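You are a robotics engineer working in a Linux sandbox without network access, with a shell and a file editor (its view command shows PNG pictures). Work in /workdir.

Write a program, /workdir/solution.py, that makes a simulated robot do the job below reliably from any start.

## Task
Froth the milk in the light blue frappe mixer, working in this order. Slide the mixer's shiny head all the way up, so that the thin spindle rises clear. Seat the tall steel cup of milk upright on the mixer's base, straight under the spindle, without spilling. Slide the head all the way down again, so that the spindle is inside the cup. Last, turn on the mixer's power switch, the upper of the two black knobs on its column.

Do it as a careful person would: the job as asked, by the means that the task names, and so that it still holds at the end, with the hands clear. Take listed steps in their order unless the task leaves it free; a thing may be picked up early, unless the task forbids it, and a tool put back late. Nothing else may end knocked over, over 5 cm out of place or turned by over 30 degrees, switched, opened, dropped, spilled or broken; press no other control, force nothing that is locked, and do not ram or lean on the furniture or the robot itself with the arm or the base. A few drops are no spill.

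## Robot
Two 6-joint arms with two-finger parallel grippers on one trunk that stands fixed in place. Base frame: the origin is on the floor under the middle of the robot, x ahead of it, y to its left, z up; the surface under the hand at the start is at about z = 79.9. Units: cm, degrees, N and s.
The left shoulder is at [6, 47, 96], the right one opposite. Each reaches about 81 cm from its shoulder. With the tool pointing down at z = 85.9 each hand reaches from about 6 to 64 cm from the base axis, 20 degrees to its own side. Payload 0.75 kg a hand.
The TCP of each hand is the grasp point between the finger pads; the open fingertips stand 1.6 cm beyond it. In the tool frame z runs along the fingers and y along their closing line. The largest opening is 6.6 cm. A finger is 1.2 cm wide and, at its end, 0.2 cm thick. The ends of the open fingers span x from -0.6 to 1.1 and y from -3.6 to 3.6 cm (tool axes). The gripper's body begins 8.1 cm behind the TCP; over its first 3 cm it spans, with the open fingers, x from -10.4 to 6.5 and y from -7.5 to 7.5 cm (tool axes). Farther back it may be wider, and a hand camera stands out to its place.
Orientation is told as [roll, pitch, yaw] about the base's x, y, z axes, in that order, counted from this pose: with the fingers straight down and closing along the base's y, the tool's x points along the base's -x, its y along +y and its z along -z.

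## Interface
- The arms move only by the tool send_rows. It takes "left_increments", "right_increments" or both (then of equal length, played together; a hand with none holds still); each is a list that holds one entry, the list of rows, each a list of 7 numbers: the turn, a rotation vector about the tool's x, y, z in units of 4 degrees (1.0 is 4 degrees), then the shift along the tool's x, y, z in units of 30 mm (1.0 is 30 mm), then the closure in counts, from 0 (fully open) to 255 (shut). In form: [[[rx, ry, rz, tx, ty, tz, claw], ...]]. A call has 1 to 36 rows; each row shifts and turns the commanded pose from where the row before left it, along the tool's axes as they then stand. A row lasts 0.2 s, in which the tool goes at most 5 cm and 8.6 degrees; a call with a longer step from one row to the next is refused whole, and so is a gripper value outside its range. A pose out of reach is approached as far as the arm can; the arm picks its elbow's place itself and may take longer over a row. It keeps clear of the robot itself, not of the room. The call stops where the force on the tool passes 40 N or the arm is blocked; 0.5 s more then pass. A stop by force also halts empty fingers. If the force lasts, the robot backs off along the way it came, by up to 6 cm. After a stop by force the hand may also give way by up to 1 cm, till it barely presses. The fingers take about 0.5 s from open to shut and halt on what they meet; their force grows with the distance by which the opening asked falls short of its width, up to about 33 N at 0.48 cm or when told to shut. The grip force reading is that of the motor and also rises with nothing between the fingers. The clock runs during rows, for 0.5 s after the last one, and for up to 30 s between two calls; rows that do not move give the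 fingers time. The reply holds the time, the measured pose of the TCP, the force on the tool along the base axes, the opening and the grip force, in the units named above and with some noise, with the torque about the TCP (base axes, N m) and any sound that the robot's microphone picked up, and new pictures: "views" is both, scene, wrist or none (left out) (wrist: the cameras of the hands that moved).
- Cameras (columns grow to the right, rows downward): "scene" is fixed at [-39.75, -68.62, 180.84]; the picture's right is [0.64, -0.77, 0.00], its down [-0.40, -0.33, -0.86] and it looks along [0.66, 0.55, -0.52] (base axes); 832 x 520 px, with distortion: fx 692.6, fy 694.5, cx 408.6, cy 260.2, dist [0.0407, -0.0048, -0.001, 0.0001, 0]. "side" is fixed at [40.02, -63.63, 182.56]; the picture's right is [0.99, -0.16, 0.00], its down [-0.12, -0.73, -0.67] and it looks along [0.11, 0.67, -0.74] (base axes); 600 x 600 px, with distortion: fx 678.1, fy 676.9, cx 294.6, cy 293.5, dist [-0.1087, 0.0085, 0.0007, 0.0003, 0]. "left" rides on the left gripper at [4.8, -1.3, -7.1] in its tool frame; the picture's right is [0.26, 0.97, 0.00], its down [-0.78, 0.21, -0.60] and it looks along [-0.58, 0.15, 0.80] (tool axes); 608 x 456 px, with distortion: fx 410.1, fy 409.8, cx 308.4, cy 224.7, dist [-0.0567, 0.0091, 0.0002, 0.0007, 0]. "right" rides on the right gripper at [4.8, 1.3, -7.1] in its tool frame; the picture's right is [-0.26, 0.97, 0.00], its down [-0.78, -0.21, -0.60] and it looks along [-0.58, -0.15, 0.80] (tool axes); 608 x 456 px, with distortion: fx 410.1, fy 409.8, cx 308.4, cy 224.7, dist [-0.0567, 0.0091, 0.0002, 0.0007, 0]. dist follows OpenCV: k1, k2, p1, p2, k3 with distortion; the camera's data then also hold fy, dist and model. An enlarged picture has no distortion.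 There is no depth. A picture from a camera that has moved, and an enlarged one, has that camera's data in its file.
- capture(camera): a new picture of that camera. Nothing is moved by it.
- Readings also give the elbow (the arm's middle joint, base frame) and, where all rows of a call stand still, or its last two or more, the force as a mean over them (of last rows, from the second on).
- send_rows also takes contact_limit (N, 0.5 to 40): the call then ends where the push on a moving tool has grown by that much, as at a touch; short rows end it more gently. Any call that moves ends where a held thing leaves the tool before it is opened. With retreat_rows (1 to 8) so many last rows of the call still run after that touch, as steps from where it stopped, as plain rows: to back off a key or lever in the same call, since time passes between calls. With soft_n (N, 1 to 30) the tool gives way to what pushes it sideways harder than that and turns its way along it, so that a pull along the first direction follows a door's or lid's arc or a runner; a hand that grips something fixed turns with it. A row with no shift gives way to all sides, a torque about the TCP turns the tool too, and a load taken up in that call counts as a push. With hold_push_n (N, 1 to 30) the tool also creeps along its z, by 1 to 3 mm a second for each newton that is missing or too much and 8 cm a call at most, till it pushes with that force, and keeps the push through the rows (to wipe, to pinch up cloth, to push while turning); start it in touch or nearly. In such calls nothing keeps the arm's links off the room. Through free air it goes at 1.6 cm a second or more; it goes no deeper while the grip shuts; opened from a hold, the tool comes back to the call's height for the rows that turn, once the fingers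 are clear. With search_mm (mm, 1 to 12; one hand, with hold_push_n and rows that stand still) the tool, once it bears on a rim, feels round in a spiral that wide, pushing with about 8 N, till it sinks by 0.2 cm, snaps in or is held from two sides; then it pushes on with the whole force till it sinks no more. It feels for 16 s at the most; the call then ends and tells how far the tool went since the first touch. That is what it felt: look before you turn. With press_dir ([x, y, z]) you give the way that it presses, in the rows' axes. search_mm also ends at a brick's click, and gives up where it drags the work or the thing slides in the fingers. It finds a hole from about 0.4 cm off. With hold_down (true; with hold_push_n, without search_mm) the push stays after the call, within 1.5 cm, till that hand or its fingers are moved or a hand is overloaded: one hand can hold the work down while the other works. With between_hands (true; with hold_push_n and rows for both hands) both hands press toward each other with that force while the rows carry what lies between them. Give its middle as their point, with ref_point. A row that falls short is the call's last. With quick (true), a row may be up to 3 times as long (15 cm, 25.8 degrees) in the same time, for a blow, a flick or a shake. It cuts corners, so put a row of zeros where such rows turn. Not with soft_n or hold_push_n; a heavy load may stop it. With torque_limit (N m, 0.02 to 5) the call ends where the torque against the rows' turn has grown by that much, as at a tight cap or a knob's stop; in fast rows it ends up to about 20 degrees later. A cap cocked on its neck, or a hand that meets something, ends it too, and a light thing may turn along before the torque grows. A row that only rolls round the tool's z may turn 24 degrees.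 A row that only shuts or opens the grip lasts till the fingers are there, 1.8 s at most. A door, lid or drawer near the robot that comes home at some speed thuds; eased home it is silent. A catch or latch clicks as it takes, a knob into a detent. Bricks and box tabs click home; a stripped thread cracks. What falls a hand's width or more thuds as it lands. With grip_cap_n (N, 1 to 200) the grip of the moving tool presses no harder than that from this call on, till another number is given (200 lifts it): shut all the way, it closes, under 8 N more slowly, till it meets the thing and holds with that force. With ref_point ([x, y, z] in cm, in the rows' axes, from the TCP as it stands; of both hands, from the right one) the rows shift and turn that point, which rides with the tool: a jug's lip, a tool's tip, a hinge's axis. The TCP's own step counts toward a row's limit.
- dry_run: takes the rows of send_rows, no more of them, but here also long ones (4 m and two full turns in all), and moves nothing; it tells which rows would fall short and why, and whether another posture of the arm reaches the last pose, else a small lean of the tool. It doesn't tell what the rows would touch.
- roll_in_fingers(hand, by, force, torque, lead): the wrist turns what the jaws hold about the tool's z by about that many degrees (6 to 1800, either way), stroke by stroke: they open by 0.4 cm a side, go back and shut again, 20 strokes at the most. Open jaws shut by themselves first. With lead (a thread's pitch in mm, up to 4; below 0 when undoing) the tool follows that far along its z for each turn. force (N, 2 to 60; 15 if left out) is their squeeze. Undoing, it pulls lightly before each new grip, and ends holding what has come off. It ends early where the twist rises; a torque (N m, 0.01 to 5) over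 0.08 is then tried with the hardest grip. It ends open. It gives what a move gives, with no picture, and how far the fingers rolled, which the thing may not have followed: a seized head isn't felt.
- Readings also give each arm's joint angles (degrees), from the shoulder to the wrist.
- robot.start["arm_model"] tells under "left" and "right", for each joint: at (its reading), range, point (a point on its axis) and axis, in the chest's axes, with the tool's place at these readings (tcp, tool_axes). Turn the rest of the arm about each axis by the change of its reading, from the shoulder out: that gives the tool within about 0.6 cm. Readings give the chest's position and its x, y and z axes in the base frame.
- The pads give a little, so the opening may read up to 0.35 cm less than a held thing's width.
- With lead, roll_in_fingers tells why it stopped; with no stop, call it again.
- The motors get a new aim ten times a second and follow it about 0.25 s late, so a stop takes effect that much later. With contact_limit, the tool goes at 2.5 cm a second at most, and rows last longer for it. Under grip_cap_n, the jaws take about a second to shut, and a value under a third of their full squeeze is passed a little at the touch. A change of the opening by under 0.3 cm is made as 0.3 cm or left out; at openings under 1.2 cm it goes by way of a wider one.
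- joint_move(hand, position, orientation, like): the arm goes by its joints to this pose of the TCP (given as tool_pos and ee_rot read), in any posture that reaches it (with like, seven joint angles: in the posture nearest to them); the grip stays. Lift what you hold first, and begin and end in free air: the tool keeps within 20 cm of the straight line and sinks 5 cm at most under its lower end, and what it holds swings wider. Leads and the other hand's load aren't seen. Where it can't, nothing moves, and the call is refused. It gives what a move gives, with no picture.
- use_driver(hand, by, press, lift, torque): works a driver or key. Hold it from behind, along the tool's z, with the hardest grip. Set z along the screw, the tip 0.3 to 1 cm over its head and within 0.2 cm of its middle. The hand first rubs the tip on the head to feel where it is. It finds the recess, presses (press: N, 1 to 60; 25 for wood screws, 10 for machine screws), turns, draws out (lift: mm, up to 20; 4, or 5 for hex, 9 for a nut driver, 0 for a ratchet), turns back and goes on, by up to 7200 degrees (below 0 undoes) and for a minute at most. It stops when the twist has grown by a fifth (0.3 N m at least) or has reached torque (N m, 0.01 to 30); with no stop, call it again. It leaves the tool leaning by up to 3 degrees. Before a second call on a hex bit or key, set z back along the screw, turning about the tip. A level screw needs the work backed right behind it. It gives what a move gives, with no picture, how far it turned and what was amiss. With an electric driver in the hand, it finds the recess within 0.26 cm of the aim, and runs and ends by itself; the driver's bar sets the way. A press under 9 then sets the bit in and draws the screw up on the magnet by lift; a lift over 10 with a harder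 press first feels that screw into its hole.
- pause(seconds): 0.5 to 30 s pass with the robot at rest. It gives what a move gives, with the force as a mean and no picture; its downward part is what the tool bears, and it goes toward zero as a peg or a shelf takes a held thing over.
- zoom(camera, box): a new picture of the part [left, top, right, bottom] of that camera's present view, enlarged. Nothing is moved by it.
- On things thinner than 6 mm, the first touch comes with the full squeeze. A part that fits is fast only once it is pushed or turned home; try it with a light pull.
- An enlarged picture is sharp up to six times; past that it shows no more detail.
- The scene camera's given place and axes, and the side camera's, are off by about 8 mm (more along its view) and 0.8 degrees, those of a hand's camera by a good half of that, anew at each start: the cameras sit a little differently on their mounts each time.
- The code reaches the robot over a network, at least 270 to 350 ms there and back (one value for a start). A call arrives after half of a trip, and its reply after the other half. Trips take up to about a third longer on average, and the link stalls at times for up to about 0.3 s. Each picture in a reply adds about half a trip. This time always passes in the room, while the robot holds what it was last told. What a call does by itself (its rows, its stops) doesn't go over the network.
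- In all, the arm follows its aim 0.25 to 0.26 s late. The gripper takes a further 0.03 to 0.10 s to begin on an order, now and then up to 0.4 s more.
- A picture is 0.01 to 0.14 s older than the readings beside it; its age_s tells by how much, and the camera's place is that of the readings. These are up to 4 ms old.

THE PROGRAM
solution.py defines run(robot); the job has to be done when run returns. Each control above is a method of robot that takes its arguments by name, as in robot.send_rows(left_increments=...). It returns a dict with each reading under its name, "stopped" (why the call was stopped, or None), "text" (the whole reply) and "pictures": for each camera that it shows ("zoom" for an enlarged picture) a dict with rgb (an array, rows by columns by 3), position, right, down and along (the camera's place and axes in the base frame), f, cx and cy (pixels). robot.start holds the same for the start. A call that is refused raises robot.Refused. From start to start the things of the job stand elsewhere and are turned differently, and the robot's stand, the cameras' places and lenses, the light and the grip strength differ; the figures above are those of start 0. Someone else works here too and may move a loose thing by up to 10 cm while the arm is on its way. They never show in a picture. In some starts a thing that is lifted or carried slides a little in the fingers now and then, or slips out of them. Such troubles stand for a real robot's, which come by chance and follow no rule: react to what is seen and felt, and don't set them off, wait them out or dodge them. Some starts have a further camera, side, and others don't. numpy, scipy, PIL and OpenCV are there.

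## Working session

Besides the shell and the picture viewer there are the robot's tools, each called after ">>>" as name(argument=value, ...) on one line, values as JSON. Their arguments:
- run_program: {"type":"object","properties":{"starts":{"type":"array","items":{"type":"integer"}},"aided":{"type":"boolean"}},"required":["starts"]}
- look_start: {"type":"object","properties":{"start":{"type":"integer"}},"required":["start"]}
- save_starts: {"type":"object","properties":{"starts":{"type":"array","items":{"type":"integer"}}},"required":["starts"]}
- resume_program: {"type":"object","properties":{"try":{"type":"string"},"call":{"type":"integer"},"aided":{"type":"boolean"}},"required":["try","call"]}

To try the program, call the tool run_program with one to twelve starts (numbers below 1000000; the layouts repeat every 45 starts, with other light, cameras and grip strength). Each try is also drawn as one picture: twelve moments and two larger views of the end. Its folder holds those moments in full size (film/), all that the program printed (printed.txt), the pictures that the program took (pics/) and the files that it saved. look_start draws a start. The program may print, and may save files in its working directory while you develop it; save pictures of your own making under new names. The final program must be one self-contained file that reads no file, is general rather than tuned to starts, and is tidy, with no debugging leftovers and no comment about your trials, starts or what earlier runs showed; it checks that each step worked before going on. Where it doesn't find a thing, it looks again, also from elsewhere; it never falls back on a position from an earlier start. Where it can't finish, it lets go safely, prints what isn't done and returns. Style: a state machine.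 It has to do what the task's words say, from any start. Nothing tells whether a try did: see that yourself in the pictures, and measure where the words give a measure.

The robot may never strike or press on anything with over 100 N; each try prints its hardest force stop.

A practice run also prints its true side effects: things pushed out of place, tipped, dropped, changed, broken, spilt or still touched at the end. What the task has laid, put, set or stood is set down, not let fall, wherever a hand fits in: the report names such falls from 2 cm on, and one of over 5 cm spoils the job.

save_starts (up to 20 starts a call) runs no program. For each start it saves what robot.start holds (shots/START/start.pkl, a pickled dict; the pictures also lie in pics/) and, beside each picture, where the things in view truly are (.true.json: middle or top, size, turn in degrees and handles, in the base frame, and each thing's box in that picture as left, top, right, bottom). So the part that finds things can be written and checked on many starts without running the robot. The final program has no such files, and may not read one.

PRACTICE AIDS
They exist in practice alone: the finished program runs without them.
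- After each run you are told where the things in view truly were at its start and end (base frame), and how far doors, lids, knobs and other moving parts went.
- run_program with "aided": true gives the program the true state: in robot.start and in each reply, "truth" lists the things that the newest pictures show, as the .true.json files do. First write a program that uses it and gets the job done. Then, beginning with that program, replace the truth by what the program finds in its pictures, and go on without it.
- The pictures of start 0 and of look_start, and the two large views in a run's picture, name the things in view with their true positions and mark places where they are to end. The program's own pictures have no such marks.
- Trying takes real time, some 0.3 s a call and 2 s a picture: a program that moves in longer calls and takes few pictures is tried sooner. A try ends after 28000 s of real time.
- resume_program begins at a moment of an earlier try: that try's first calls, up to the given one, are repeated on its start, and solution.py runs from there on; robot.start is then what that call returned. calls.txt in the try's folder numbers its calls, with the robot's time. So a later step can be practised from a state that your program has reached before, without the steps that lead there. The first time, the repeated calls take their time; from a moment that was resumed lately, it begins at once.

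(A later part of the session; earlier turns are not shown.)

```bash
cd /workdir && wc -l src/*.py && cat src/d_arm.py
```

```text
   89 src/a_geometry.py
   99 src/b_shapes.py
  321 src/c_vision.py
  331 src/d_arm.py
  139 src/e_plans.py
  361 src/f_job.py
 1340 total
# ---------------------------------------------------------------------------- the arm

SHOULDERS = {"left": np.array([6.0, 47.0, 96.0]), "right": np.array([6.0, -47.0, 96.0])}
UPPER_ARM, FOREARM, HAND, ELBOW_BEND = 30.59, 30.0, 20.0, 11.25
JOINT_LOW = np.array([-110, -90, 26, -168, 10, -168])
JOINT_HIGH = np.array([110, 69, 160, 168, 122, 168])
JOINT_ERRORS = np.array([1.0, 0.3, 0.4, 2.6, 1.8, 2.8])
JOINT_STIFFNESS = np.array([3.8, 4.0, 14.0, 1.0, 2.0, 0.3])
MIXER_ERRORS = np.array([3.0, 3.0, 2.0, 0.35, 0.3, 1.5])
MOUNT_ERRORS = np.array([0.06, 0.06, 0.12, 0.25, 0.25, 0.25])
FINGER_BALLS = np.array([[0.4, 0.1, 1.1, 0.5], [0.3, 0.6, -0.8, 1.1], [0, 1.5, -3.5, 2.0], [0, 2.0, -6.5, 2.4]])
BODY_BALLS = np.array([[0, -5.2, -9.8, 2.4], [0, 5.2, -9.8, 2.4], [0, 0, -12, 4], [0, 0, -16, 4],
                       [4.6, 0, -8, 2.3], [-7.4, 0, -10.5, 3.3], [-4.5, 0, -13, 3]])


class GiveUp(Exception):
    """The job cannot go on."""


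class Stopped(Exception):
    """A move has ended against something."""


def links(shoulder, q):
    """The elbow, the wrist and the tool's pose in the base frame."""
    outward = heading(q[0])
    upper, fore = math.radians(q[1] + ELBOW_BEND), math.radians(q[1] + q[2])
    elbow = shoulder + UPPER_ARM * (math.sin(upper) * outward + math.cos(upper) * EZ)
    wrist = elbow + FOREARM * (math.sin(fore) * outward + math.cos(fore) * EZ)
    arm, hand = Rotation.from_euler("ZYZ", [[q[0], q[1] + q[2], 0], q[3:]], degrees=True).as_matrix()
    return elbow, wrist, frame(arm @ hand, wrist + HAND * arm @ hand[:, 2])


def solve_joints(shoulder, pose):
    """The joints for a tool pose in the base frame; the elbow is straight if it is out of reach."""
    reach = pose[:3, 3] - HAND * pose[:3, 2] - shoulder
    length = norm(reach)
    slope = math.degrees(math.acos(reach[2] / length))
    upper, fore = (math.degrees(math.acos(min(1, (a * a + length * length - b * b) / (2 * a * length))))
                   for a, b in ((UPPER_ARM, FOREARM), (FOREARM, UPPER_ARM)))
    hand = Rotation.from_euler("ZY", [bearing(reach), slope + fore], degrees=True).as_matrix().T @ pose[:3, :3]
    return np.array([bearing(reach), slope - upper - ELBOW_BEND, upper + fore + ELBOW_BEND, bearing(hand[:, 2]),
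                     bearing([hand[2, 2], norm(hand[:2, 2])]), bearing([-hand[2, 0], hand[2, 1]])])


def straight(*poses):
    """Closely spaced poses along straight lines through the given ones."""
    path = [poses[0]]
    for a, b in zip(poses, poses[1:]):
        step = untwist(inv(a) @ b)
        count = math.ceil(max(norm(step[:3]) / 1.5, norm(step[3:]) / 5, 1))
        path += [a @ twist(step * k / count) for k in range(1, count + 1)]
    return path


def spread_about(point, shift, swing):
    """Twists for errors of a pose: shifts, and turns about a point."""
    spread = np.diag([shift] * 3 + [swing] * 3)
    spread[:3, 3:] = np.cross(point, np.eye(3)).T * math.radians(swing)
    return spread


def solid(low, high, radius=0.0):
    """An obstacle: a box, widened sideways by a radius."""
    return np.r_[low, high, radius]


class Arm:
    """One arm, which learns from its camera where it truly is against the mixer."""

    def __init__(self, robot, side):
        self.robot, self.side, self.shoulder = robot, side, SHOULDERS[side]
        self.reply = robot.start
        self.home = self.goal = self.measured
        self.claw = 0
        self.sense = np.zeros(6)
        self.learnt_leads = np.zeros((2, 6))
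        self.trim, self.push = np.zeros(6), np.zeros(3)
        self.command = links(self.shoulder, self.home + self.leads(self.home)[1] * [0, 1, 1, 0, 0, 0])[2]
        self.mount = self.finger_mount = self.mixer = self.first_mixer = None
        self.errors = np.zeros(18)
        self.sightings = []

    # What the arm knows

    def read(self, name):
        return np.array(self.reply[f"{self.side}_{name}"], float)

    def read_pose(self):
        axes = Rotation.from_euler("xyz", self.read("ee_rot"), degrees=True).as_matrix() @ TOOL_DOWN
        return frame(axes, self.read("tool_pos"))

    @property
    def measured(self):
        return solve_joints(self.shoulder, self.read_pose())

    @property
    def pose(self):
        return self.pose_at(self.measured)

    @property
    def opening(self):
        return float(self.read("grip_width"))

    @property
    def root(self):
        return at(inv(self.mixer), self.shoulder)

    def pose_at(self, q):
        return inv(self.mixer) @ links(self.shoulder, q + self.errors[:6])[2]

    def joints_for(self, pose):
        return solve_joints(self.shoulder, self.mixer @ pose) - self.errors[:6]

    def facing(self, point):
        return bearing(point - self.root)

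    def distance(self, point):
        return norm((point - self.root)[:2])

    def expect_mixer(self, mixer):
        self.first_mixer, self.sightings = mixer, []
        self.set_errors(np.zeros(18))

    def set_errors(self, errors):
        self.errors = errors
        self.mixer = self.first_mixer @ twist(errors[6:12])
        self.mount = twist(errors[12:]) @ self.finger_mount

    def picture(self):
        self.reply = {**self.reply, **self.robot.capture(camera=self.side)}
        return self.reply["pictures"][self.side]

    def find_mount(self):
        """Learn how the camera sits, turning the hand for another background if need be."""
        for roll in (0, 40, -40):
            if roll:
                self.follow([self.home + [0, 0, 0, 0, 0, roll]], 3)
            self.finger_mount, share = fit_mount(self.picture(), self.side)
            if share > 0.7:
                return
        raise GiveUp(f"the {self.side} camera does not show its fingers")

    def look(self, screens):
        """A view placed in the mixer's frame. What it shows of the mixer refines the arm's errors."""
        view = View(self.picture())
        view.mask_fingers(self.finger_mount, self.opening)
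        view.pose = self.pose @ self.mount
        shift, swing, reach = ((3.0, 4.0, 100), (1.0, 2.0, 40), (0.6, 1.0, 20), (0.3, 0.6, 0))[
            min(len(self.sightings), 3)]
        count, share, weights = fit_outline(view, view.paint(), lambda eye: mixer_outline(eye, screens),
                                            spread_about(view.eye, shift, swing), reach)
        if count >= (50 if reach else 20) and share > 0.55:
            play = spread_about(view.eye, 0.06, 0.18)
            values, axes = np.linalg.eigh(weights @ inv(np.eye(6) + play @ play.T @ weights))
            self.sightings.append((self.measured, inv(view.pose), (axes * np.sqrt(abs(values))).T))
            self.calibrate()
        else:
            view.pose = self.pose @ self.mount
        return view

    def calibrate(self):
        likely = np.r_[JOINT_ERRORS, MIXER_ERRORS, MOUNT_ERRORS]

        def misfit(errors):
            self.set_errors(errors)
            return np.concatenate([errors / likely] + [
                softened(weight @ untwist(self.pose_at(q) @ self.mount @ seen), 2.5)
                for q, seen, weight in self.sightings])

        self.set_errors(least_squares(misfit, self.errors).x)

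    # Planning

    def clearance(self, q, obstacles, opening, fingertips=True):
        elbow, wrist, pose = links(self.shoulder, q + self.errors[:6])
        finger = FINGER_BALLS[0 if fingertips else 2:]
        hand = np.vstack([*both_fingers(finger[:, :3], opening), BODY_BALLS[:, :3]])
        centres = at(inv(self.mixer), np.vstack([at(pose, hand), np.linspace(wrist, elbow, 7)]))[:, None]
        radii = np.r_[finger[:, 3], finger[:, 3], BODY_BALLS[:, 3], [4.2] * 7]
        gaps = np.maximum(np.maximum(obstacles[:, :3] - centres, centres - obstacles[:, 3:6]), 0)
        sideways = np.maximum(norm(gaps[..., :2], axis=-1) - obstacles[:, 6], 0)
        return (np.hypot(sideways, gaps[..., 2]).min(1) - radii).min()

    def strain(self, path, obstacles, opening, room, fingertips=True):
        """A cost for joint values that come near their limits or within room of an obstacle."""
        path = np.array(path)
        spare = np.minimum(path - JOINT_LOW, JOINT_HIGH - path).min(0)
        if spare.min() < 0 or abs(np.diff(path, axis=0)).max(initial=0) > 100:
            return np.inf
        gap = min(self.clearance(q, obstacles, opening, fingertips) for q in path)
        if gap < 0:
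            return np.inf
        cramp = np.maximum(1 - spare / [16, 16, 36, 16, 16, 16], 0) ** 2 @ [3, 3, 6, 3, 3, 3]
        return cramp + max(1 - gap / room, 0) ** 2 * 8

    def choose(self, options, obstacles, opening, room, fingertips=True):
        """Of (cost, poses) options, the poses that cost least with their strain, or None."""
        best, least = None, np.inf
        for cost, poses in sorted(options, key=lambda option: option[0]):
            if cost >= least:
                break
            cost += self.strain([self.joints_for(pose) for pose in poses], obstacles, opening, room, fingertips)
            if cost < least:
                best, least = poses, cost
        return best

    # Moving

    def leads(self, q):
        """How far each joint's command must run ahead of it, against friction, in either sense."""
        lean = math.sin(math.radians(q[1] + ELBOW_BEND))
        return self.learnt_leads + [[-0.2, -1.75 - 1.35 * lean, -1.0, -0.2, -0.3, -0.2],
                                    [0.2, 0.05 - 0.55 * lean, -0.2, 0.2, 0.1, 0.2]]

    def levers(self, q):
        """For each joint, the tool's shift and turn (in its own axes) for one degree."""
        return np.array([untwist(inv(self.pose_at(q)) @ self.pose_at(q + step)) for step in np.eye(6) / 10]) * 10

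    def bend(self, q, push):
        """How far the soft joints give way when the tool pushes with this force."""
        return np.degrees(self.levers(q)[:, :3] @ (push @ self.pose_at(q)[:3, :3]) / 100) / JOINT_STIFFNESS

    def send(self, commands, **options):
        """Play the commanded poses, one row each."""
        rows = []
        for command in commands:
            step = untwist(inv(self.command) @ command)
            count = math.ceil(max(norm(step[:3]) / 4.7, norm(step[3:]) / 8.2, 1))
            for k in range(count):
                row = untwist(inv(twist(step * k / count)) @ twist(step * (k + 1) / count))
                rows.append([*(row[3:] / 4).tolist(), *(row[:3] / 3).tolist(), self.claw])
            self.command = command
        for k in range(0, len(rows), 36):
            self.reply = self.robot.send_rows(**{f"{self.side}_increments": [rows[k:k + 36]]}, **options)
            if self.reply["stopped"]:
                self.command, self.push = self.read_pose(), np.zeros(3)
                self.rest()
                raise Stopped(self.reply["stopped"])

    def follow(self, path, speed, push=None, **options):
        """Ease through joint values at about this speed (cm a row), ending with this push on the work."""
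        path = np.array([self.goal, *path])
        poses = [links(self.shoulder, q)[2] for q in path]
        steps = np.array([untwist(inv(a) @ b) for a, b in zip(poses, poses[1:])])
        lengths = np.max([norm(steps[:, :3], axis=1), norm(steps[:, 3:], axis=1) / 2,
                          abs(np.diff(path, axis=0)).max(1) / 3], axis=0)
        marks = np.r_[0, np.cumsum(lengths + 1e-6)]
        count = math.ceil(marks[-1] / speed) + 3
        pace = np.minimum(np.minimum(np.arange(count), np.arange(count)[::-1]) + 0.5, 3)
        commands = []
        old_push, self.push = self.push, self.push if push is None else np.array(push, float)
        for share in np.cumsum(pace) / pace.sum():
            q = np.array([np.interp(share * marks[-1], marks, joint) for joint in path.T])
            self.sense = np.clip(self.sense + (q - self.goal) / 0.08, -1, 1)
            self.goal = q
            back, forth = self.leads(q)
            lead = self.trim + back + (forth - back) * (1 + self.sense) / 2
            if old_push.any() or self.push.any():
                lead += self.bend(q, old_push + share * (self.push - old_push))
            commands.append(links(self.shoulder, q + lead)[2])
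        self.send(commands, **options)

    def line(self, *poses, speed=1.5, **options):
        path = straight(self.pose_at(self.goal), *poses)[1:]
        self.follow([self.joints_for(pose) for pose in path], speed, **options)

    def settle(self, tolerance=0.2):
        """Work off what friction has left between the tool and its goal, sparing the sticky shoulder."""
        weights, reluctance = np.repeat([1, 0.1], 3), np.diag([0.1, 20, 0.1, 0.05, 0.05, 0.05])
        for _ in range(5):
            miss = untwist(inv(self.pose) @ self.pose_at(self.goal))
            if not tolerance < norm(miss[:3]) < 2.5:
                break
            step = np.linalg.lstsq(np.vstack([(self.levers(self.goal) * weights).T, reluctance]),
                                   np.r_[miss * weights, np.zeros(6)], rcond=None)[0]
            self.trim += step
            self.sense = np.clip(self.sense + step / 0.25, -1, 1)
            self.follow([self.goal], 1)
        return norm((self.pose - self.pose_at(self.goal))[:3, 3]) < 2 * tolerance

    def travel(self, goal, obstacles):
        """Go to joint values through free air, by way of a folded posture if need be."""
        start = self.goal

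        def folded(q):
            return np.r_[q[0], -35, 110, q[3:]]

        def raised(q):
            return q - [0, 15, 0, 0, 0, 0]

        def drawn_in(q):
            return np.clip(q + [0, -22, 24, 0, 0, 0], JOINT_LOW, JOINT_HIGH)

        ends = [self.clearance(q, obstacles, self.opening) for q in (start, goal)]
        best, most = None, -np.inf
        ways = (np.array, drawn_in, raised, folded)
        for i, j in sorted(itertools.product(range(len(ways)), repeat=2), key=sum):
            corners = [start, ways[i](start), ways[j](goal), goal]
            path = np.vstack([np.linspace(a, b, 2 + int(abs((b - a) / [2, 2, 3, 6, 6, 8]).max()))
                              for a, b in zip(corners, corners[1:])])
            growth = 0.25 * np.arange(-1, len(path) - 1)
            wanted = np.minimum(np.minimum(ends[0] + growth, ends[1] + growth[::-1]), 4)
            spare = min(self.clearance(q, obstacles, self.opening) - gap for q, gap in zip(path, wanted))
            if spare > most:
                best, most = path, spare
            if most > -0.3:
                break
        if most < -2.5:
            raise GiveUp(f"the {self.side} arm has no free way")
        self.trim = np.zeros(6)
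        self.follow(best, 3.5)
        moved = self.sense * (abs(goal - start) > 3)
        self.learnt_leads += 0.4 * np.clip(self.goal - self.measured, -1, 1) * [moved < -0.9, moved > 0.9]

    def grip(self, opening, **options):
        """Set the fingers' opening; gives the opening that they reach."""
        self.claw = round(255 * (1 - opening / FULL_OPENING))
        self.send([self.command] * 3, **options)
        return self.opening

    def rest(self):
        """Take the place where the tool is for its goal."""
        self.goal, self.sense, self.trim = self.measured, np.zeros(6), np.zeros(6)

    def relax(self):
        """Stop pressing on whatever the tool touches."""
        self.rest()
        self.follow([self.goal], 1, push=np.zeros(3))
```

```bash
cd /workdir && cat src/e_plans.py
```

```text
# ---------------------------------------------------------------------------- plans

SEAT = np.zeros(3)
GATE = np.array([-14.5, 0.0, COUNTER])
WORKTOP = np.array([[-40.0, -30.0], [22.0, 56.0]])
BAR_OPENING, RIM_OPENING, FIN_OPENING = 4.4, 2.8, 3.0
PORCH, PUSH_HEIGHT = 4.6, 4.0


def fixed_obstacles():
    """The counter, the wall, the rows of machines to either side and the mixer's body."""
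    return [solid([-38, -300, -80], [30, 300, COUNTER]), solid([24, -300, -80], [99, 300, 99]),
            solid([-14.5, 38, -80], [99, 300, 65]), solid([-13, -300, -80], [99, -26.5, 42]),
            solid(*BASE), solid(*COLUMN), solid(*PANEL),
            solid(*(FIN + SPEED_KNOB)), solid(*(FIN + POWER_KNOB))]


def head_obstacles(lift):
    def round_part(low, high, radius):
        return solid(EZ * (low + lift), EZ * (high + lift), radius)

    return [round_part(19, 27, 5), round_part(27, 30, 4), round_part(1, 19, 0.3),
            solid(*(CARRIAGE + EZ * lift)), solid(*(HANDLE + EZ * lift))]


def cup_obstacle(foot, handle):
    reach = CUP_RADIUS if handle is not None else 7.2
    parts = [solid(foot, foot + EZ * CUP_HEIGHT, reach)]
    if handle is not None:
        grip = foot + 6 * heading(handle)
        parts.append(solid(grip, grip + EZ * 10.6, 1.2))
    return parts


def viewpoints(arm, target, distance, pitch, swing, rolls):
    """Options for the hand's pose that put the target in the middle of its camera's picture."""
    for nearer, steeper, aside, roll in itertools.product(
            (0, -0.15, 0.15, 0.3, -0.4, -0.8), (0, -10, 10, 20, -20), (0, -12, 12, -25, 25), rolls):
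        axes = aim(arm.facing(target) + swing + aside, pitch + steeper, roll) @ turn(EY, 36)
        pose = frame(axes, target - axes @ at(arm.mount, EZ * distance * (1 - nearer)))
        yield 4 * abs(nearer) + abs(steeper) / 12 + abs(aside) / 20 + abs(roll) / 200, [pose]


def bar_grasp(yaw, pitch, roll, lift):
    axes = turn(EY, pitch) @ aim(yaw, 0, roll)
    return frame(axes, BAR + EZ * lift - axes @ [0.4, 0, 0.2])


def levered(arm, q, place):
    """Joints that bring the held bar to a place by tipping the hand.

    The shoulder stays and the elbow gives way to the load, so that their friction helps to bear it.
    """
    pose = arm.pose_at(q)
    wanted = q[1:3] + [0, 0.12 * (place - pose[:3, 3])[2]]

    def joints(angles):
        return arm.joints_for(frame(turn(EY, angles[0]) @ pose[:3, :3] @ turn(EY, angles[1]), place))

    return joints(least_squares(lambda angles: np.r_[joints(angles)[1:3] - wanted, angles / 200], [0, 0]).x)


def bar_options(arm, lift, end):
    """Options for the hand's poses: before the bar, on it, at the end of its way and drawn back."""
    def pitch(height):
        return 29 - 3.7 * height

    for aside, roll in itertools.product((-34, -27, -20, -14, 14, 20, 27, 34), (-90, 90)):
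        yaws = [arm.facing(BAR) + aside + np.sign(aside) * 0.6 * height for height in (lift, end)]
        first, last = (bar_grasp(yaw, pitch(height), roll, height) for yaw, height in zip(yaws, (lift, end)))
        yield (np.mean(yaws) / 30) ** 2 + 4 / abs(aside), [backed(first, 7), first, last, backed(last, 7)]


def rim_grasp(foot, yaw, pitch, side):
    """The pinch on the cup's rim, on its left (side 1) or right (side -1) as the hand sees it.

    A flatter hand dips in less far, or its inner finger would wedge against the rim and tilt the cup.
    """
    depth = min(2.2 * math.tan(math.radians(pitch - 10)), 2.1)
    corner = foot + 0.6 * heading(yaw) + side * 3.35 * heading(yaw + 90) + EZ * (CUP_HEIGHT - depth)
    return frame(aim(yaw, pitch), corner - aim(yaw, pitch) @ FINGER_CORNERS[2])


def off_the_rim(pose):
    """The way of the opened hand out of the cup."""
    back = -heading(bearing(pose[:, 2]))
    return [shifted(pose, 0.8 * back + 3 * EZ), shifted(pose, 8 * back + 4.5 * EZ)]


def carry_route(start, end):
    """Places for the cup's foot: low over the counter, round the base, and onto it from the front."""
    low = EZ * 1.3
    route = [start, start + low]
    climbs = end[2] > start[2]
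    last = GATE + EY * np.clip(start[1], end[1] - 3, end[1] + 3) if climbs else end
    if ray_entry(start, last[None], grown(BASE, CUP_RADIUS + 2))[0] < 1 and abs(start[1]) > BASE[1, 1]:
        route.append(GATE + low + EY * np.sign(start[1]) * 15)
    if climbs:
        route += [last + low, last * [1, 1, 0] + EZ * 1.7]
    return route + [end + low, end]


def carry_options(arm, start, end, handle):
    """Options for the hand's poses: two above the cup, those that hold it, and two that leave it."""
    route = carry_route(start, end)
    to_go = np.array([norm((foot - end)[:2]) for foot in route])
    for pitch, side, first, last in itertools.product(
            (58, 54, 50, 46, 42, 37, 66), (-1, 1), (0, -15, 15, -28, 28, -42, 42), (0, -12, 12, -24, 24)):
        if first * last < 0:
            continue
        pinched = arm.facing(start) + first + 90 * side
        crowding = max(0, 1 - abs(wrap(handle - pinched - 10 * side)) / 75)
        asides = last + (first - last) * np.minimum(to_go / np.clip(to_go[0], 0.01, 14), 1)
        poses = [rim_grasp(foot, arm.facing(foot) + aside, pitch, side) for foot, aside in zip(route, asides)]
        cost = ((pitch - 58) / 9) ** 2 + (abs(first) + abs(last) + abs(first - last)) / 80 + 20 * crowding
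        yield cost, [*off_the_rim(poses[0])[::-1], *poses, *off_the_rim(poses[-1])]


def push_options(start, handle, opening):
    """Options for the poses in which the spread fingertips come to the cup and slide it to the seat."""
    for aside, pitch in itertools.product((0, -10, 10, -20, 20), (32, 24, 40)):
        yaw = bearing(SEAT - start) + aside
        handle_span = abs(math.sin(math.radians(handle - yaw))) * np.array([CUP_RADIUS, 7.2]) + [-0.9, 0.9]
        crowded = abs(wrap(handle - yaw)) > 90 and handle_span[0] < opening / 2 < handle_span[1]
        tips = EZ * PUSH_HEIGHT - math.sqrt(CUP_RADIUS ** 2 - opening ** 2 / 4) * heading(yaw)
        last = frame(aim(yaw, pitch), tips - aim(yaw, pitch) @ FINGER_CORNERS[1])
        yield (abs(aside) / 15 + abs(pitch - 32) / 15 + (np.inf if crowded else 0),
               [backed(shifted(last, start), 7), shifted(last, start - 1.2 * heading(yaw)),
                shifted(last, 0.7 * unit(start)), last])


def knob_grasp(yaw, pitch, flip, angle):
    """The grasp on the power knob's fin when that is turned by this angle."""
    along = aim(yaw, pitch)[:, 2]
    closing = flip * unit(np.cross(turn(EX, angle) @ EZ, along))
    axes = np.c_[np.cross(closing, along), closing, along]
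    return frame(axes, POWER_KNOB - EX * 1.55 - axes @ [0.4, 0, 0.7])
```

```bash
cd /workdir && cat src/f_job.py
```

```text
# ---------------------------------------------------------------------------- the job

class State(enum.Enum):
    FIND_MIXER = "find the mixer"
    RAISE_HEAD = "raise the head"
    FIND_CUP = "find the cup"
    CARRY_CUP = "put the cup on the base"
    SEAT_CUP = "seat the cup under the spindle"
    LOWER_HEAD = "lower the head"
    SWITCH_ON = "turn on the power"
    DONE = "done"


ATTEMPTS = {State.FIND_MIXER: 2, State.RAISE_HEAD: 5, State.FIND_CUP: 12, State.CARRY_CUP: 12,
            State.SEAT_CUP: 9, State.LOWER_HEAD: 4, State.SWITCH_ON: 5}
SEAT_TOLERANCE, HEAD_TOLERANCE = 0.6, 0.4
EASY_REACH = 68
ANY_ROLL = (0, -70, 70, -110, 110, -150, 150)


class Job:
    """The state machine. Each state's method does its step, checks it and names the next state."""

    def __init__(self, robot):
        self.robot = robot
        self.arms = [Arm(robot, side) for side in SHOULDERS]
        self.cameras = [name for name in ("scene", "side") if name in robot.start["pictures"]]
        self.mixer_in = {}
        self.lift = 0.0
        self.cup = None
        self.votes = np.zeros(len(HANDLE_ANGLES))
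        self.visits = dict.fromkeys(State, 0)

    def run(self):
        state = State.FIND_MIXER
        try:
            while state is not State.DONE:
                self.visits[state] += 1
                if self.visits[state] > ATTEMPTS[state]:
                    raise GiveUp("it kept failing")
                try:
                    state = getattr(self, state.name.lower())()
                except Stopped:
                    self.back_off()
            print("Done: the cup is seated, the head is down and the power is on.")
        except (GiveUp, self.robot.Refused) as trouble:
            left = list(State)[list(State).index(state):-1]
            print(f"Could not {state.value}: {trouble}. Not done: {', '.join(s.value for s in left)}.")
        for arm in self.arms:
            self.withdraw(arm)

    # What is where

    @property
    def handle(self):
        return HANDLE_ANGLES[self.votes.argmax()]

    @property
    def cup_on_base(self):
        return self.cup[2] > COUNTER

    def obstacles(self, cup=True, head=True):
        parts = fixed_obstacles() + (head_obstacles(self.lift) if head else [])
        if cup and self.cup is not None:
            parts += cup_obstacle(self.cup, self.handle if self.votes.max() > 4 else None)
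        elif cup:
            parts.append(solid([*WORKTOP[0], COUNTER], [*WORKTOP[1], COUNTER + CUP_HEIGHT]))
        return np.array(parts)

    def screens(self):
        return head_boxes(self.lift) + ([] if self.cup is None else [cup_box(self.cup)])

    def look_at(self, arm, target, distance, pitch, swing=0, rolls=(0,)):
        room = 5 if arm.sightings else 10
        poses = arm.choose(viewpoints(arm, np.array(target), distance, pitch, swing, rolls),
                           self.obstacles(), FULL_OPENING, room)
        if poses:
            arm.travel(arm.joints_for(poses[0]), self.obstacles())
        if arm.claw:
            arm.grip(FULL_OPENING)
        return arm.look(self.screens())

    def zoom(self, camera, centre, radius):
        """An enlarged view from a fixed camera, placed in the mixer's frame; None if out of sight."""
        whole = View(self.robot.start["pictures"][camera])
        whole.pose = inv(self.mixer_in[camera]) @ whole.pose
        half = radius * whole.pixels_per_cm(centre)
        box = np.clip(whole.project(centre) + [[-half], [half]], 0, whole.size).astype(int)
        if (box[1] - box[0]).min() < half:
            return None
        view = View(self.robot.zoom(camera=camera, box=box.ravel().tolist())["pictures"]["zoom"])
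        view.pose = inv(self.mixer_in[camera]) @ view.pose
        return view

    def use(self, arm):
        """Hand the work to this arm: the other one makes room, and this one gets its bearings."""
        if arm is not self.arm:
            self.withdraw(self.arm)
        self.arm = arm
        outward = 1 if arm.side == "left" else -1
        for distance, pitch, swing, roll in ((50, 19, 0, 0), (42, 14, 25, -30), (42, 19, -20, 30),
                                             (34, 9, 0, 0), (56, 26, 0, 0)):
            if len(arm.sightings) < 4:
                self.look_at(arm, (4, -2, 16), distance, pitch, swing * outward, [roll * outward])
        return len(arm.sightings) >= 3

    def back_off(self):
        """Come clear of whatever has stopped the hand."""
        with contextlib.suppress(Stopped):
            self.arm.grip(max(self.arm.opening, RIM_OPENING))
            self.arm.line(backed(self.arm.pose, 6))

    def withdraw(self, arm):
        if arm.mixer is not None and abs(arm.goal - arm.home).max() > 3:
            arm.travel(arm.home, self.obstacles())

    def nearest_arm(self, point):
        return min(self.arms, key=lambda arm: arm.distance(point))

    # Finding the mixer

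    def find_mixer(self):
        for arm in self.arms:
            arm.find_mount()
        for camera in self.cameras:
            mixer = locate_mixer(View(self.robot.capture(camera=camera)["pictures"][camera]))
            if mixer is not None:
                self.mixer_in[camera] = mixer
        mixer = next(iter(self.mixer_in.values())) if self.mixer_in else self.sweep_for_mixer()
        if mixer is None:
            return State.FIND_MIXER
        for arm in self.arms:
            arm.expect_mixer(upright(mixer, mixer[2, 3]))
        if not self.use(self.nearest_arm(POWER_KNOB)):
            self.withdraw(self.arm)
            return State.FIND_MIXER
        for arm in self.arms:
            if arm is not self.arm:
                arm.expect_mixer(upright(self.arm.mixer, self.arm.mixer[2, 3]))
        return State.RAISE_HEAD

    def sweep_for_mixer(self):
        """Look round with the hands' cameras, close to the robot."""
        for arm in self.arms:
            mixer = None
            for swing in (35, 10, 60):
                inward = -np.sign(arm.shoulder[1]) * swing
                arm.follow([np.array([inward, -35, 110, 0, 70, 0])], 3)
                view = View(arm.picture())
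                view.mask_fingers(arm.finger_mount, arm.opening)
                mixer = locate_mixer(view, tilt=3)
                if mixer is not None:
                    break
            arm.follow([arm.home], 3)
            if mixer is not None:
                return mixer
        return None

    # The head

    def raise_head(self):
        return State.FIND_CUP if self.slide_head(HEAD_TRAVEL) else State.RAISE_HEAD

    def lower_head(self):
        return State.SWITCH_ON if self.slide_head(0.0) else State.LOWER_HEAD

    def measure_lift(self):
        for distance, swing in ((36, 0), (30, 15), (42, -15)):
            view = self.look_at(self.arm, (0, -2, 20 + self.lift / 2), distance, 10, swing)
            score, lift = head_lift(view)
            if score > 0.3:
                self.lift = float(np.clip(lift, 0, HEAD_TRAVEL))
                return
        raise GiveUp("the head is not to be seen")

    def slide_head(self, end):
        """Take the head by its bar and slide it against its stop; True if it is then seen there."""
        self.use(self.nearest_arm(POWER_KNOB))
        arm = self.arm
        poses = arm.choose(bar_options(arm, self.lift, end), self.obstacles(head=False), BAR_OPENING, 4)
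        if not poses:
            raise GiveUp("the head's bar is out of reach")
        arm.travel(arm.joints_for(poses[0]), self.obstacles())
        arm.grip(BAR_OPENING)
        arm.line(backed(poses[1], 3))
        arm.settle(0.4)
        arm.line(poses[1], speed=1)
        if 0.6 < arm.grip(0) < 2.6:
            self.pull_bar(end)
            arm.relax()
        arm.grip(BAR_OPENING)
        arm.line(backed(arm.pose, 7))
        self.measure_lift()
        return abs(self.lift - end) < HEAD_TOLERANCE

    def pull_bar(self, end):
        """Lead the held bar on in short steps till it no longer follows, easing off sideways strain."""
        arm, sense = self.arm, 1 if end > HEAD_TRAVEL / 2 else -1
        lowest = arm.pose[:3, 3] - EZ * self.lift
        push, stalls = 14.0 * sense, 0
        for _ in range(24):
            q, before = arm.measured, self.lift
            step = np.clip(sense * (end - self.lift) + 1.2, 1.2, 2.4) * sense
            arm.rest()
            with contextlib.suppress(Stopped):
                arm.follow([levered(arm, q, lowest + EZ * (self.lift + step))], 1, push=EZ * push)
            self.lift = arm.pose[2, 3] - lowest[2]
            stalls = stalls + 1 if sense * (self.lift - before) < 0.3 else 0
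            if stalls >= (1 if sense * (end - self.lift) < 0.7 else 5):
                break
            push = np.clip(push + 6 * (arm.measured - q)[1], -24, 24)
            sideways = arm.read("contact_force") @ arm.mixer[:3, :3] * [1, 1, 0]
            lowest += 0.008 * sideways

    # The cup

    def find_cup(self):
        """Get a first idea of the cup's place, from the fixed cameras or else from the hands'."""
        last, self.cup = self.cup, None
        for view, area in self.cup_searches(last):
            score, foot = find_cups(view, area)[0]
            if score > 0.58:
                self.cup, self.votes = foot, handle_votes(view, foot)
                return State.SEAT_CUP if self.cup_on_base else State.CARRY_CUP
        raise GiveUp("the cup is not to be seen")

    def cup_searches(self, last):
        for camera in self.mixer_in:
            view = self.zoom(camera, np.r_[WORKTOP.mean(0), 0], 48)
            for _, foot in find_cups(view, WORKTOP, 3) if view else ():
                close = self.zoom(camera, foot + EZ * 6, 12)
                if close:
                    yield close, grown([foot[:2]] * 2, 3)
        spots = [(-18, 14, 4), (-4, 24, 4), (-24, 36, 4), (-28, 0, 4), (-6, -12, 4)]
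        for spot in spots if last is None else [last + EZ * 7, *spots]:
            if self.use(self.nearest_arm(spot)):
                yield self.look_at(self.arm, spot, 42, 50, 0, ANY_ROLL), np.clip(grown([np.array(spot[:2])] * 2, 28), *WORKTOP)

    def inspect_cup(self):
        """Measure the cup's place from close by; False if it is not there."""
        for distance, pitch, swing in ((26, 50, 0), (34, 50, 15), (26, 40, -15), (26, 50, 0)):
            view = self.look_at(self.arm, self.cup + EZ * 9, distance, pitch, swing, ANY_ROLL)
            score, foot = find_cups(view, grown([self.cup[:2]] * 2, 13))[0]
            if score < 0.6:
                continue
            moved = norm((foot - self.cup)[:2])
            self.votes = self.votes * (0.7 if moved < 2 else 0) + handle_votes(view, foot)
            self.cup = np.r_[foot[:2], support(foot)]
            if moved < 4:
                return True
        return False

    def plan_carry(self):
        """The arm that carries the cup next and its poses: onto the base, or else within reach."""
        carrier, seater = self.nearest_arm(self.cup), self.nearest_arm(SEAT)
        porches = [(arm, SEAT - PORCH * heading(arm.facing(SEAT))) for arm in (seater, carrier)]
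        moves = [(arm, porch) for arm, porch in porches if all(
            arm.distance(place) < EASY_REACH or arm is best for place, best in ((self.cup, carrier), (porch, seater)))]
        spots = sorted((np.array([x, y, COUNTER]) for x in (-16, -19, -22, -25) for y in range(-10, 18, 3)),
                       key=lambda spot: max(seater.distance(spot), carrier.distance(spot), 60) + norm(spot) / 9)
        for arm, end in moves + [(carrier, spot) for spot in spots[:6] if not self.cup_on_base]:
            poses = arm.choose(carry_options(arm, self.cup, end, self.handle), self.obstacles(cup=False), RIM_OPENING, 2)
            if poses:
                return arm, poses
        raise GiveUp("the cup is out of reach")

    def carry_cup(self):
        if not self.use(self.plan_carry()[0]) or not self.inspect_cup():
            return State.FIND_CUP
        arm, poses = self.plan_carry()
        if arm is not self.arm:
            return State.CARRY_CUP
        arm.travel(arm.joints_for(poses[0]), self.obstacles())
        arm.grip(RIM_OPENING)
        arm.line(poses[1])
        arm.settle()
        arm.line(poses[2], speed=0.7)
        if arm.pose[2, 3] < poses[2][2, 3] + 0.6 and 0.1 < arm.grip(0) < 1.3:
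            self.bring_cup(poses[3:-2])
        arm.grip(RIM_OPENING)
        arm.line(*off_the_rim(arm.pose), speed=1)
        return State.SEAT_CUP if self.cup_on_base else State.CARRY_CUP

    def bring_cup(self, poses):
        """Carry the pinched cup through the poses for as long as it stays in the fingers; set it down."""
        arm, first = self.arm, self.arm.pose
        held = at(inv(first), self.cup)
        with contextlib.suppress(Stopped):
            for pose in poses[:-1]:
                arm.line(pose, speed=1.3, push=EZ * CUP_WEIGHT)
                if arm.opening < 0.1:
                    break
                arm.settle(0.35)
        with contextlib.suppress(Stopped):
            foot, before = at(arm.pose, held), np.inf
            while arm.opening > 0.1 and support(foot) + 0.15 < foot[2] < before - 0.12:
                arm.line(shifted(arm.pose_at(arm.goal), EZ * (support(foot) - foot[2] - 0.1)), speed=0.5)
                foot, before = at(arm.pose, held), foot[2]
        arm.relax()
        turned = wrap(bearing(arm.pose[:, 1]) - bearing(first[:, 1]))
        self.cup, self.votes = np.r_[foot[:2], support(foot)], np.roll(self.votes, round(turned / 3))

    def seat_cup(self):
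        """Slide the cup over the base till it is seen under the spindle."""
        if not self.inspect_cup():
            return State.FIND_CUP
        if not self.cup_on_base:
            return State.CARRY_CUP
        if norm(self.cup - SEAT) < SEAT_TOLERANCE:
            return State.LOWER_HEAD
        for arm, opening in itertools.product(sorted(self.arms, key=lambda arm: arm is not self.arm), (4.8, 3.2, 6.2)):
            poses = arm.choose(push_options(self.cup, self.handle, opening), self.obstacles(cup=False), opening, 1.5)
            if poses and self.use(arm):
                arm.travel(arm.joints_for(poses[0]), self.obstacles())
                arm.grip(opening)
                for pose, speed in zip(poses[1:], (1.5, 0.5, 0.5)):
                    arm.line(pose, speed=speed)
                    arm.settle()
                arm.line(backed(poses[-1], 8))
                self.cup = SEAT
                return State.SEAT_CUP
        return State.LOWER_HEAD if norm(self.cup - SEAT) < 1.6 * SEAT_TOLERANCE else State.CARRY_CUP

    # The power switch

    def measure_knob(self):
        for distance, pitch, swing in ((26, 14, 0), (22, 19, 15), (30, 24, 25)):
            aside = max(18 - self.arm.facing(POWER_KNOB), 0)
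            contrast, angle = knob_angle(self.look_at(self.arm, POWER_KNOB - 3 * EZ, distance, pitch, swing + aside))
            if contrast > 60:
                return angle
        raise GiveUp("the power knob is not to be seen")

    def switch_on(self):
        arm = self.arm
        angle = self.measure_knob()
        if angle > 78:
            return State.DONE
        options = []
        for yaw, pitch, flip in itertools.product(range(8, 45, 4), range(-10, 41, 5), (1, -1)):
            poses = [knob_grasp(yaw, pitch, flip, a) for a in np.linspace(angle, 105, 7)]
            options.append(((yaw ** 2 + 0.6 * pitch ** 2) / 400, [backed(poses[0], 6), *poses, backed(poses[-1], 6)]))
        poses = arm.choose(options, self.obstacles(), FIN_OPENING, 1.5, fingertips=False)
        if not poses:
            raise GiveUp("the power knob is out of reach")
        arm.grip(FIN_OPENING)
        arm.travel(arm.joints_for(backed(poses[1], 9)), self.obstacles())
        arm.line(backed(poses[1], 2.5))
        arm.settle()
        arm.line(poses[1], speed=0.7)
        if 0.4 < arm.grip(0) < 2.4:
            arm.line(*poses[2:-1], speed=2.5)
            arm.relax()
        arm.grip(FIN_OPENING)
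        arm.line(backed(arm.pose, 9))
        return State.SWITCH_ON


def run(robot):
    Job(robot).run()
```

```bash
cd /workdir && cat src/a_geometry.py src/b_shapes.py && cat dev/wrap.py && cat build.sh o.sh
```

```text
"""Froth the milk in the frappe mixer: head up, cup under the spindle, head down, power on.

All places are told in the mixer's frame: the origin lies on its base under the spindle, x points
from the spindle to the column, y to the left and z up. Units are cm, degrees and N.
"""
import contextlib
import enum
import itertools
import math

import cv2
import numpy as np
from numpy.linalg import inv, norm
from scipy.optimize import least_squares
from scipy.spatial.transform import Rotation

# ---------------------------------------------------------------------------- geometry

EX, EY, EZ = np.eye(3)
TOOL_DOWN = np.diag([-1.0, 1.0, -1.0])


def unit(v):
    return v / np.maximum(norm(v, axis=-1, keepdims=True), 1e-9)


def turn(axis, degrees):
    return Rotation.from_rotvec(np.radians(degrees) * np.asarray(axis, float)).as_matrix()


def frame(rotation=np.eye(3), position=(0, 0, 0)):
    pose = np.eye(4)
    pose[:3, :3], pose[:3, 3] = rotation, position
    return pose


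def at(pose, points):
    return np.asarray(points, float) @ pose[:3, :3].T + pose[:3, 3]


def shifted(pose, by):
    return frame(pose[:3, :3], pose[:3, 3] + by)


def backed(pose, distance):
    """The tool pose drawn back along its fingers."""
    return shifted(pose, -distance * pose[:3, 2])


def twist(x):
    """The pose for a shift and a rotation vector."""
    return frame(turn(x[3:6], 1), x[:3])


def untwist(pose):
    return np.r_[pose[:3, 3], np.degrees(Rotation.from_matrix(pose[:3, :3]).as_rotvec())]


def heading(degrees):
    a = np.radians(degrees)
    return np.stack([np.cos(a), np.sin(a), 0 * a], -1)


def bearing(v):
    return math.degrees(math.atan2(v[1], v[0]))


def wrap(degrees):
    return (degrees + 180) % 360 - 180


def aim(yaw, pitch, roll=0.0):
    """Tool axes for fingers that point along yaw and pitch below the level."""
    return turn(EZ, yaw) @ turn(EY, pitch - 90) @ TOOL_DOWN @ turn(EZ, roll)


def ray_entry(eye, points, box):
    """Where the rays from the eye enter a box: 1 at the points, infinite for a miss."""
    ray = points - eye
    ray = np.where(abs(ray) < 1e-9, 1e-9, ray)
    a, b = (box[0] - eye) / ray, (box[1] - eye) / ray
    near, far = np.minimum(a, b).max(-1), np.maximum(a, b).min(-1)
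    return np.where((near < far) & (far > 0), near, np.inf)


def grown(box, by):
    return np.array([box[0] - by, box[1] + by])


# ---------------------------------------------------------------------------- shapes

BASE = np.array([[-8.1, -8.5, -3.0], [18.0, 8.5, 0.0]])
COLUMN = np.array([[9.0, -4.5, -1.0], [17.0, 4.5, 47.0]])
PANEL = np.array([[10.0, -12.95, 12.0], [16.0, -4.7, 26.0]])
DISPLAY = np.array([[8.9, -3.4, 42.5], [8.9, 3.4, 45.5]])
HEAD = np.array([[-5.0, -5.0, 18.5], [5.0, 5.0, 30.0]])
CARRIAGE = np.array([[0.0, -2.9, 20.0], [9.0, 2.9, 27.0]])
HANDLE = np.array([[-9.5, -4.3, 23.2], [-4.0, 4.3, 24.8]])
SPINDLE = np.array([[-0.6, -0.6, 1.0], [0.6, 0.6, 20.0]])
FIN = np.array([[-2.8, -0.6, -1.8], [-0.3, 0.6, 1.8]])
BAR = np.array([-8.7, 0.0, 24.0])
POWER_KNOB = np.array([9.75, -9.5, 22.5])
SPEED_KNOB = np.array([9.75, -9.0, 15.45])
LAMP = np.array([9.85, -6.5, 22.5])
HEAD_TRAVEL = 12.0
COUNTER = -3.0
COUNTER_ABOVE_FLOOR = 80.0
CUP_HEIGHT, CUP_RADIUS, RIM_RADIUS = 11.5, 4.0, 3.31
CUP_WEIGHT = 3.0
FULL_OPENING = 6.6
FINGER_CORNERS = np.array([[-1.14, 0.24, -1.5], [-0.1, -0.04, 1.52],
                           [0.91, -0.03, 1.52], [1.66, 1.9, -2.5]])
FINGER_HULLS = ([[-0.1, 0, 1.6], [0.9, 0, 1.6], [-2, 0.4, -4], [2.1, 3.1, -5], [-1, 4, -4], [-2, 0, -5]],
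                [[-2.2, 0.5, -3.6], [-2.6, 8, -3.6], [2.1, 8, -4], [2.1, 3.1, -5], [-2, 0, -5]])


def both_fingers(points, opening):
    one = np.asarray(points, float) + EY * opening / 2
    return one * [1, -1, 1], one


def finger_outline(eye):
    """Points on the open fingers' outline and their outward normals, in the tool's frame."""
    points, normals = [], []
    for sign, corners in zip((-1, 1), both_fingers(FINGER_CORNERS, FULL_OPENING)):
        for a, b, count in zip(corners, corners[1:], (12, 6, 12)):
            points.append(a + np.linspace(0.12, 0.88, count)[:, None] * (b - a))
            normals.append(sign * unit(np.cross(b - a, points[-1] - eye)))
    return np.vstack(points), np.vstack(normals)


def box_outline(eye, box, radius):
    """The silhouette of a box with rounded edges."""
    core = grown(box, -radius)
    points, normals = [np.zeros((0, 3))], [np.zeros((0, 3))]
    for k, a, b in itertools.product(range(3), (0, 1), (0, 1)):
        i, j = (k + 1) % 3, (k + 2) % 3
        edge = np.zeros((int(core[1, k] - core[0, k]) + 1, 3))
        edge[:, i], edge[:, j], edge[:, k] = core[a, i], core[b, j], np.linspace(*core[:, k], len(edge))
        normal = unit(np.cross(np.eye(3)[k], edge[0] - eye))
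        outward = normal[[i, j]] * [2 * a - 1, 2 * b - 1]
        if outward.prod() > 0:
            normal *= np.sign(outward[0])
            points.append(edge + radius * normal)
            normals.append(np.tile(normal, (len(edge), 1)))
    return np.vstack(points), np.vstack(normals)


def mark_outline(eye):
    """The edges of the dark knobs, lamp and display, with normals that point into them."""
    points, inward = [], []
    for centre, radius, count in ((POWER_KNOB, 1.7, 16), (SPEED_KNOB, 1.7, 16), (LAMP, 0.48, 6)):
        ring = np.roll(heading(np.arange(count) * 360 / count), 1, -1)
        points.append(centre + radius * ring)
        inward.append(-ring)
    for k, a in itertools.product((1, 2), (0, 1)):
        points.append(np.linspace(*DISPLAY, 6)[1:-1])
        points[-1][:, k] = DISPLAY[a, k]
        inward.append(np.tile((1 - 2 * a) * np.eye(3)[k], (4, 1)))
    points, inward = np.vstack(points), np.vstack(inward)
    normals = unit(np.cross(np.cross(EX, inward), points - eye))
    return points, normals * np.sign((normals * inward).sum(-1, keepdims=True))


def head_boxes(lift):
    return [box + EZ * lift for box in (HEAD, CARRIAGE, HANDLE, SPINDLE)]


def cup_box(foot):
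    return foot + np.array([[-CUP_RADIUS, -CUP_RADIUS, 0], [CUP_RADIUS, CUP_RADIUS, CUP_HEIGHT]])


def mixer_outline(eye, screens):
    """Where the eye sees the light blue paint end, leaving out what the screens (boxes) hide."""
    bodies = (BASE, COLUMN, PANEL)
    screens = [*screens, FIN + POWER_KNOB, FIN + SPEED_KNOB]
    parts = [box_outline(eye, box, radius) for box, radius in zip(bodies, (1.5, 1.5, 0.6))]
    kept = []
    for own, (points, normals) in zip((*bodies, None), (*parts, mark_outline(eye))):
        seen = np.all([ray_entry(eye, points, box) > 1 for box in screens], axis=0)
        for box in bodies:
            if box is not own:
                entry = ray_entry(eye, points + 0.3 * normals, grown(box, -0.15))
                seen &= entry > 0.98 if own is None else np.isinf(entry)
        kept.append(np.c_[points, normals][seen])
    return np.hsplit(np.vstack(kept), 2)



# ---- development wrapper
import pickle, sys, traceback
np.set_printoptions(suppress=True, linewidth=250, precision=2)
_OUT, _LOG, _S = [], [], {}
def note(*a): _OUT.append(' '.join(str(x) for x in a))
def _chain():
    f, out = sys._getframe(2), []
    while f:
        if f.f_code.co_name not in ('run', 'inner', 'send', 'follow', '<module>') and isinstance(f.f_locals.get('self'), (Job, Arm)): out.append(f.f_code.co_name)
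        f = f.f_back
    return '<'.join(out[:2])
def _truth(r):
    T = {t['name']: t for t in r.get('truth') or []}; out = ''
    if 'M' not in _S and 'mixer cup stand' in T:
        d = np.array(T['power switch of the frappe mixer']['pivot']) - T['mixer head']['handles'][0]
        _S['M'] = frame(turn(EZ, bearing(d) - bearing([18.7, -9.5])), T['mixer cup stand']['top'])
    if 'tall mixer cup' in T:
        c = T['tall mixer cup']; out += ' C%s t%s h%d' % (at(inv(_S['M']), np.array(c['centre']) + 1.65 * heading(c.get('yaw', 0)) - 5.75 * EZ).round(1), c.get('tilt'), wrap(c.get('yaw', 0) + 180 - bearing(_S['M'][:, 0])))
    if 'mixer head' in T: out += ' H%.1f' % (12 - T['mixer head']['now'])
    if 'power switch of the frappe mixer' in T: out += ' K%s' % T['power switch of the frappe mixer']['now']
    return out
def _wrap(owner, name, after):
    old = getattr(owner, name) if owner else globals()[name]
    def inner(*a, **k):
        r = old(*a, **k); after(r, *a); return r
    setattr(owner, name, inner) if owner else globals().__setitem__(name, inner)
def _sent(a):
    r = a.reply; tag = _chain()
    _LOG.append(dict(tag=tag, side=a.side, q=a.measured, goal=a.goal, cmd=solve_joints(a.shoulder, a.command), sense=a.sense, r={k: v for k, v in r.items() if k != 'pictures'}))
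    if a.mixer is None: return
    note('%5.1f' % r['t'], a.side[0], tag, a.pose[:3, 3].round(1), 'e', (a.pose - a.pose_at(a.goal))[:3, 3].round(1), 'F', a.read('contact_force').round().astype(int), 'w', a.opening, 'q', a.measured.round().astype(int), _truth(r), (r['stopped'] or '')[:150])
_send = Arm.send
def inner(self, *a, **k):
    try: _send(self, *a, **k)
    finally: _sent(self)
Arm.send = inner
def _looked(v, a, s):
    _S['n'] = _S.get('n', 0) + 1
    note('  look', _S['n'], a.side[0], len(a.sightings), 'dq', a.errors[:6].round(1), 'off', (v.pose @ inv(a.mount) - a.pose)[:3, 3].round(2))
    _LOG.append(dict(tag='view', n=_S['n'], side=a.side, pose=v.pose, pic=a.reply['pictures'][a.side], mount=a.finger_mount, w=a.opening, q=a.measured, screens=s))
_wrap(Arm, 'look', _looked)
_wrap(None, 'find_cups', lambda r, *a: note('  cups', *['%.2f %s' % x for x in r]))
_wrap(None, 'handle_votes', lambda r, *a: note('  handle', HANDLE_ANGLES[r.argmax()], '%.1f' % r.max()))
_wrap(None, 'head_lift', lambda r, *a: note('  lift %.2f %.2f' % r))
_wrap(None, 'knob_angle', lambda r, *a: note('  knob %d %d' % r))
for _s in list(State)[:-1]: _wrap(Job, _s.name.lower(), lambda r, j, _s=_s: note('==', _s.name, '->', r.name))
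def body(job): job.run()
def run(robot):
    note(_truth(robot.start)); job = Job(robot)
    try: body(job)
    except Exception: print(traceback.format_exc()[-700:])
    finally:
        print([v for v in job.visits.values()], 'stops', sum(1 for e in _LOG if e.get('r', {}).get('stopped')))
        open('out.txt', 'w').write('\n'.join(' '.join(l.split()).replace('[ ', '[') for l in _OUT) + '\n'); pickle.dump(_LOG, open('log.pkl', 'wb'))
#!/bin/sh
cd /workdir; cat src/[a-y]_*.py > dev/main.py
if [ "$1" = final ]; then cp dev/main.py solution.py; else cat dev/main.py dev/wrap.py $1 > solution.py; fi
#!/bin/sh
# o.sh run from to
sed -n "$2,$3p" runs/$1*/out.txt | sed -E 's/ \((right|left) hand\): the force on the tool passed its limit at/ F/; s/\(the readings.*//; s/stopped in/STOP/' | cut -c1-${4:-200}
```

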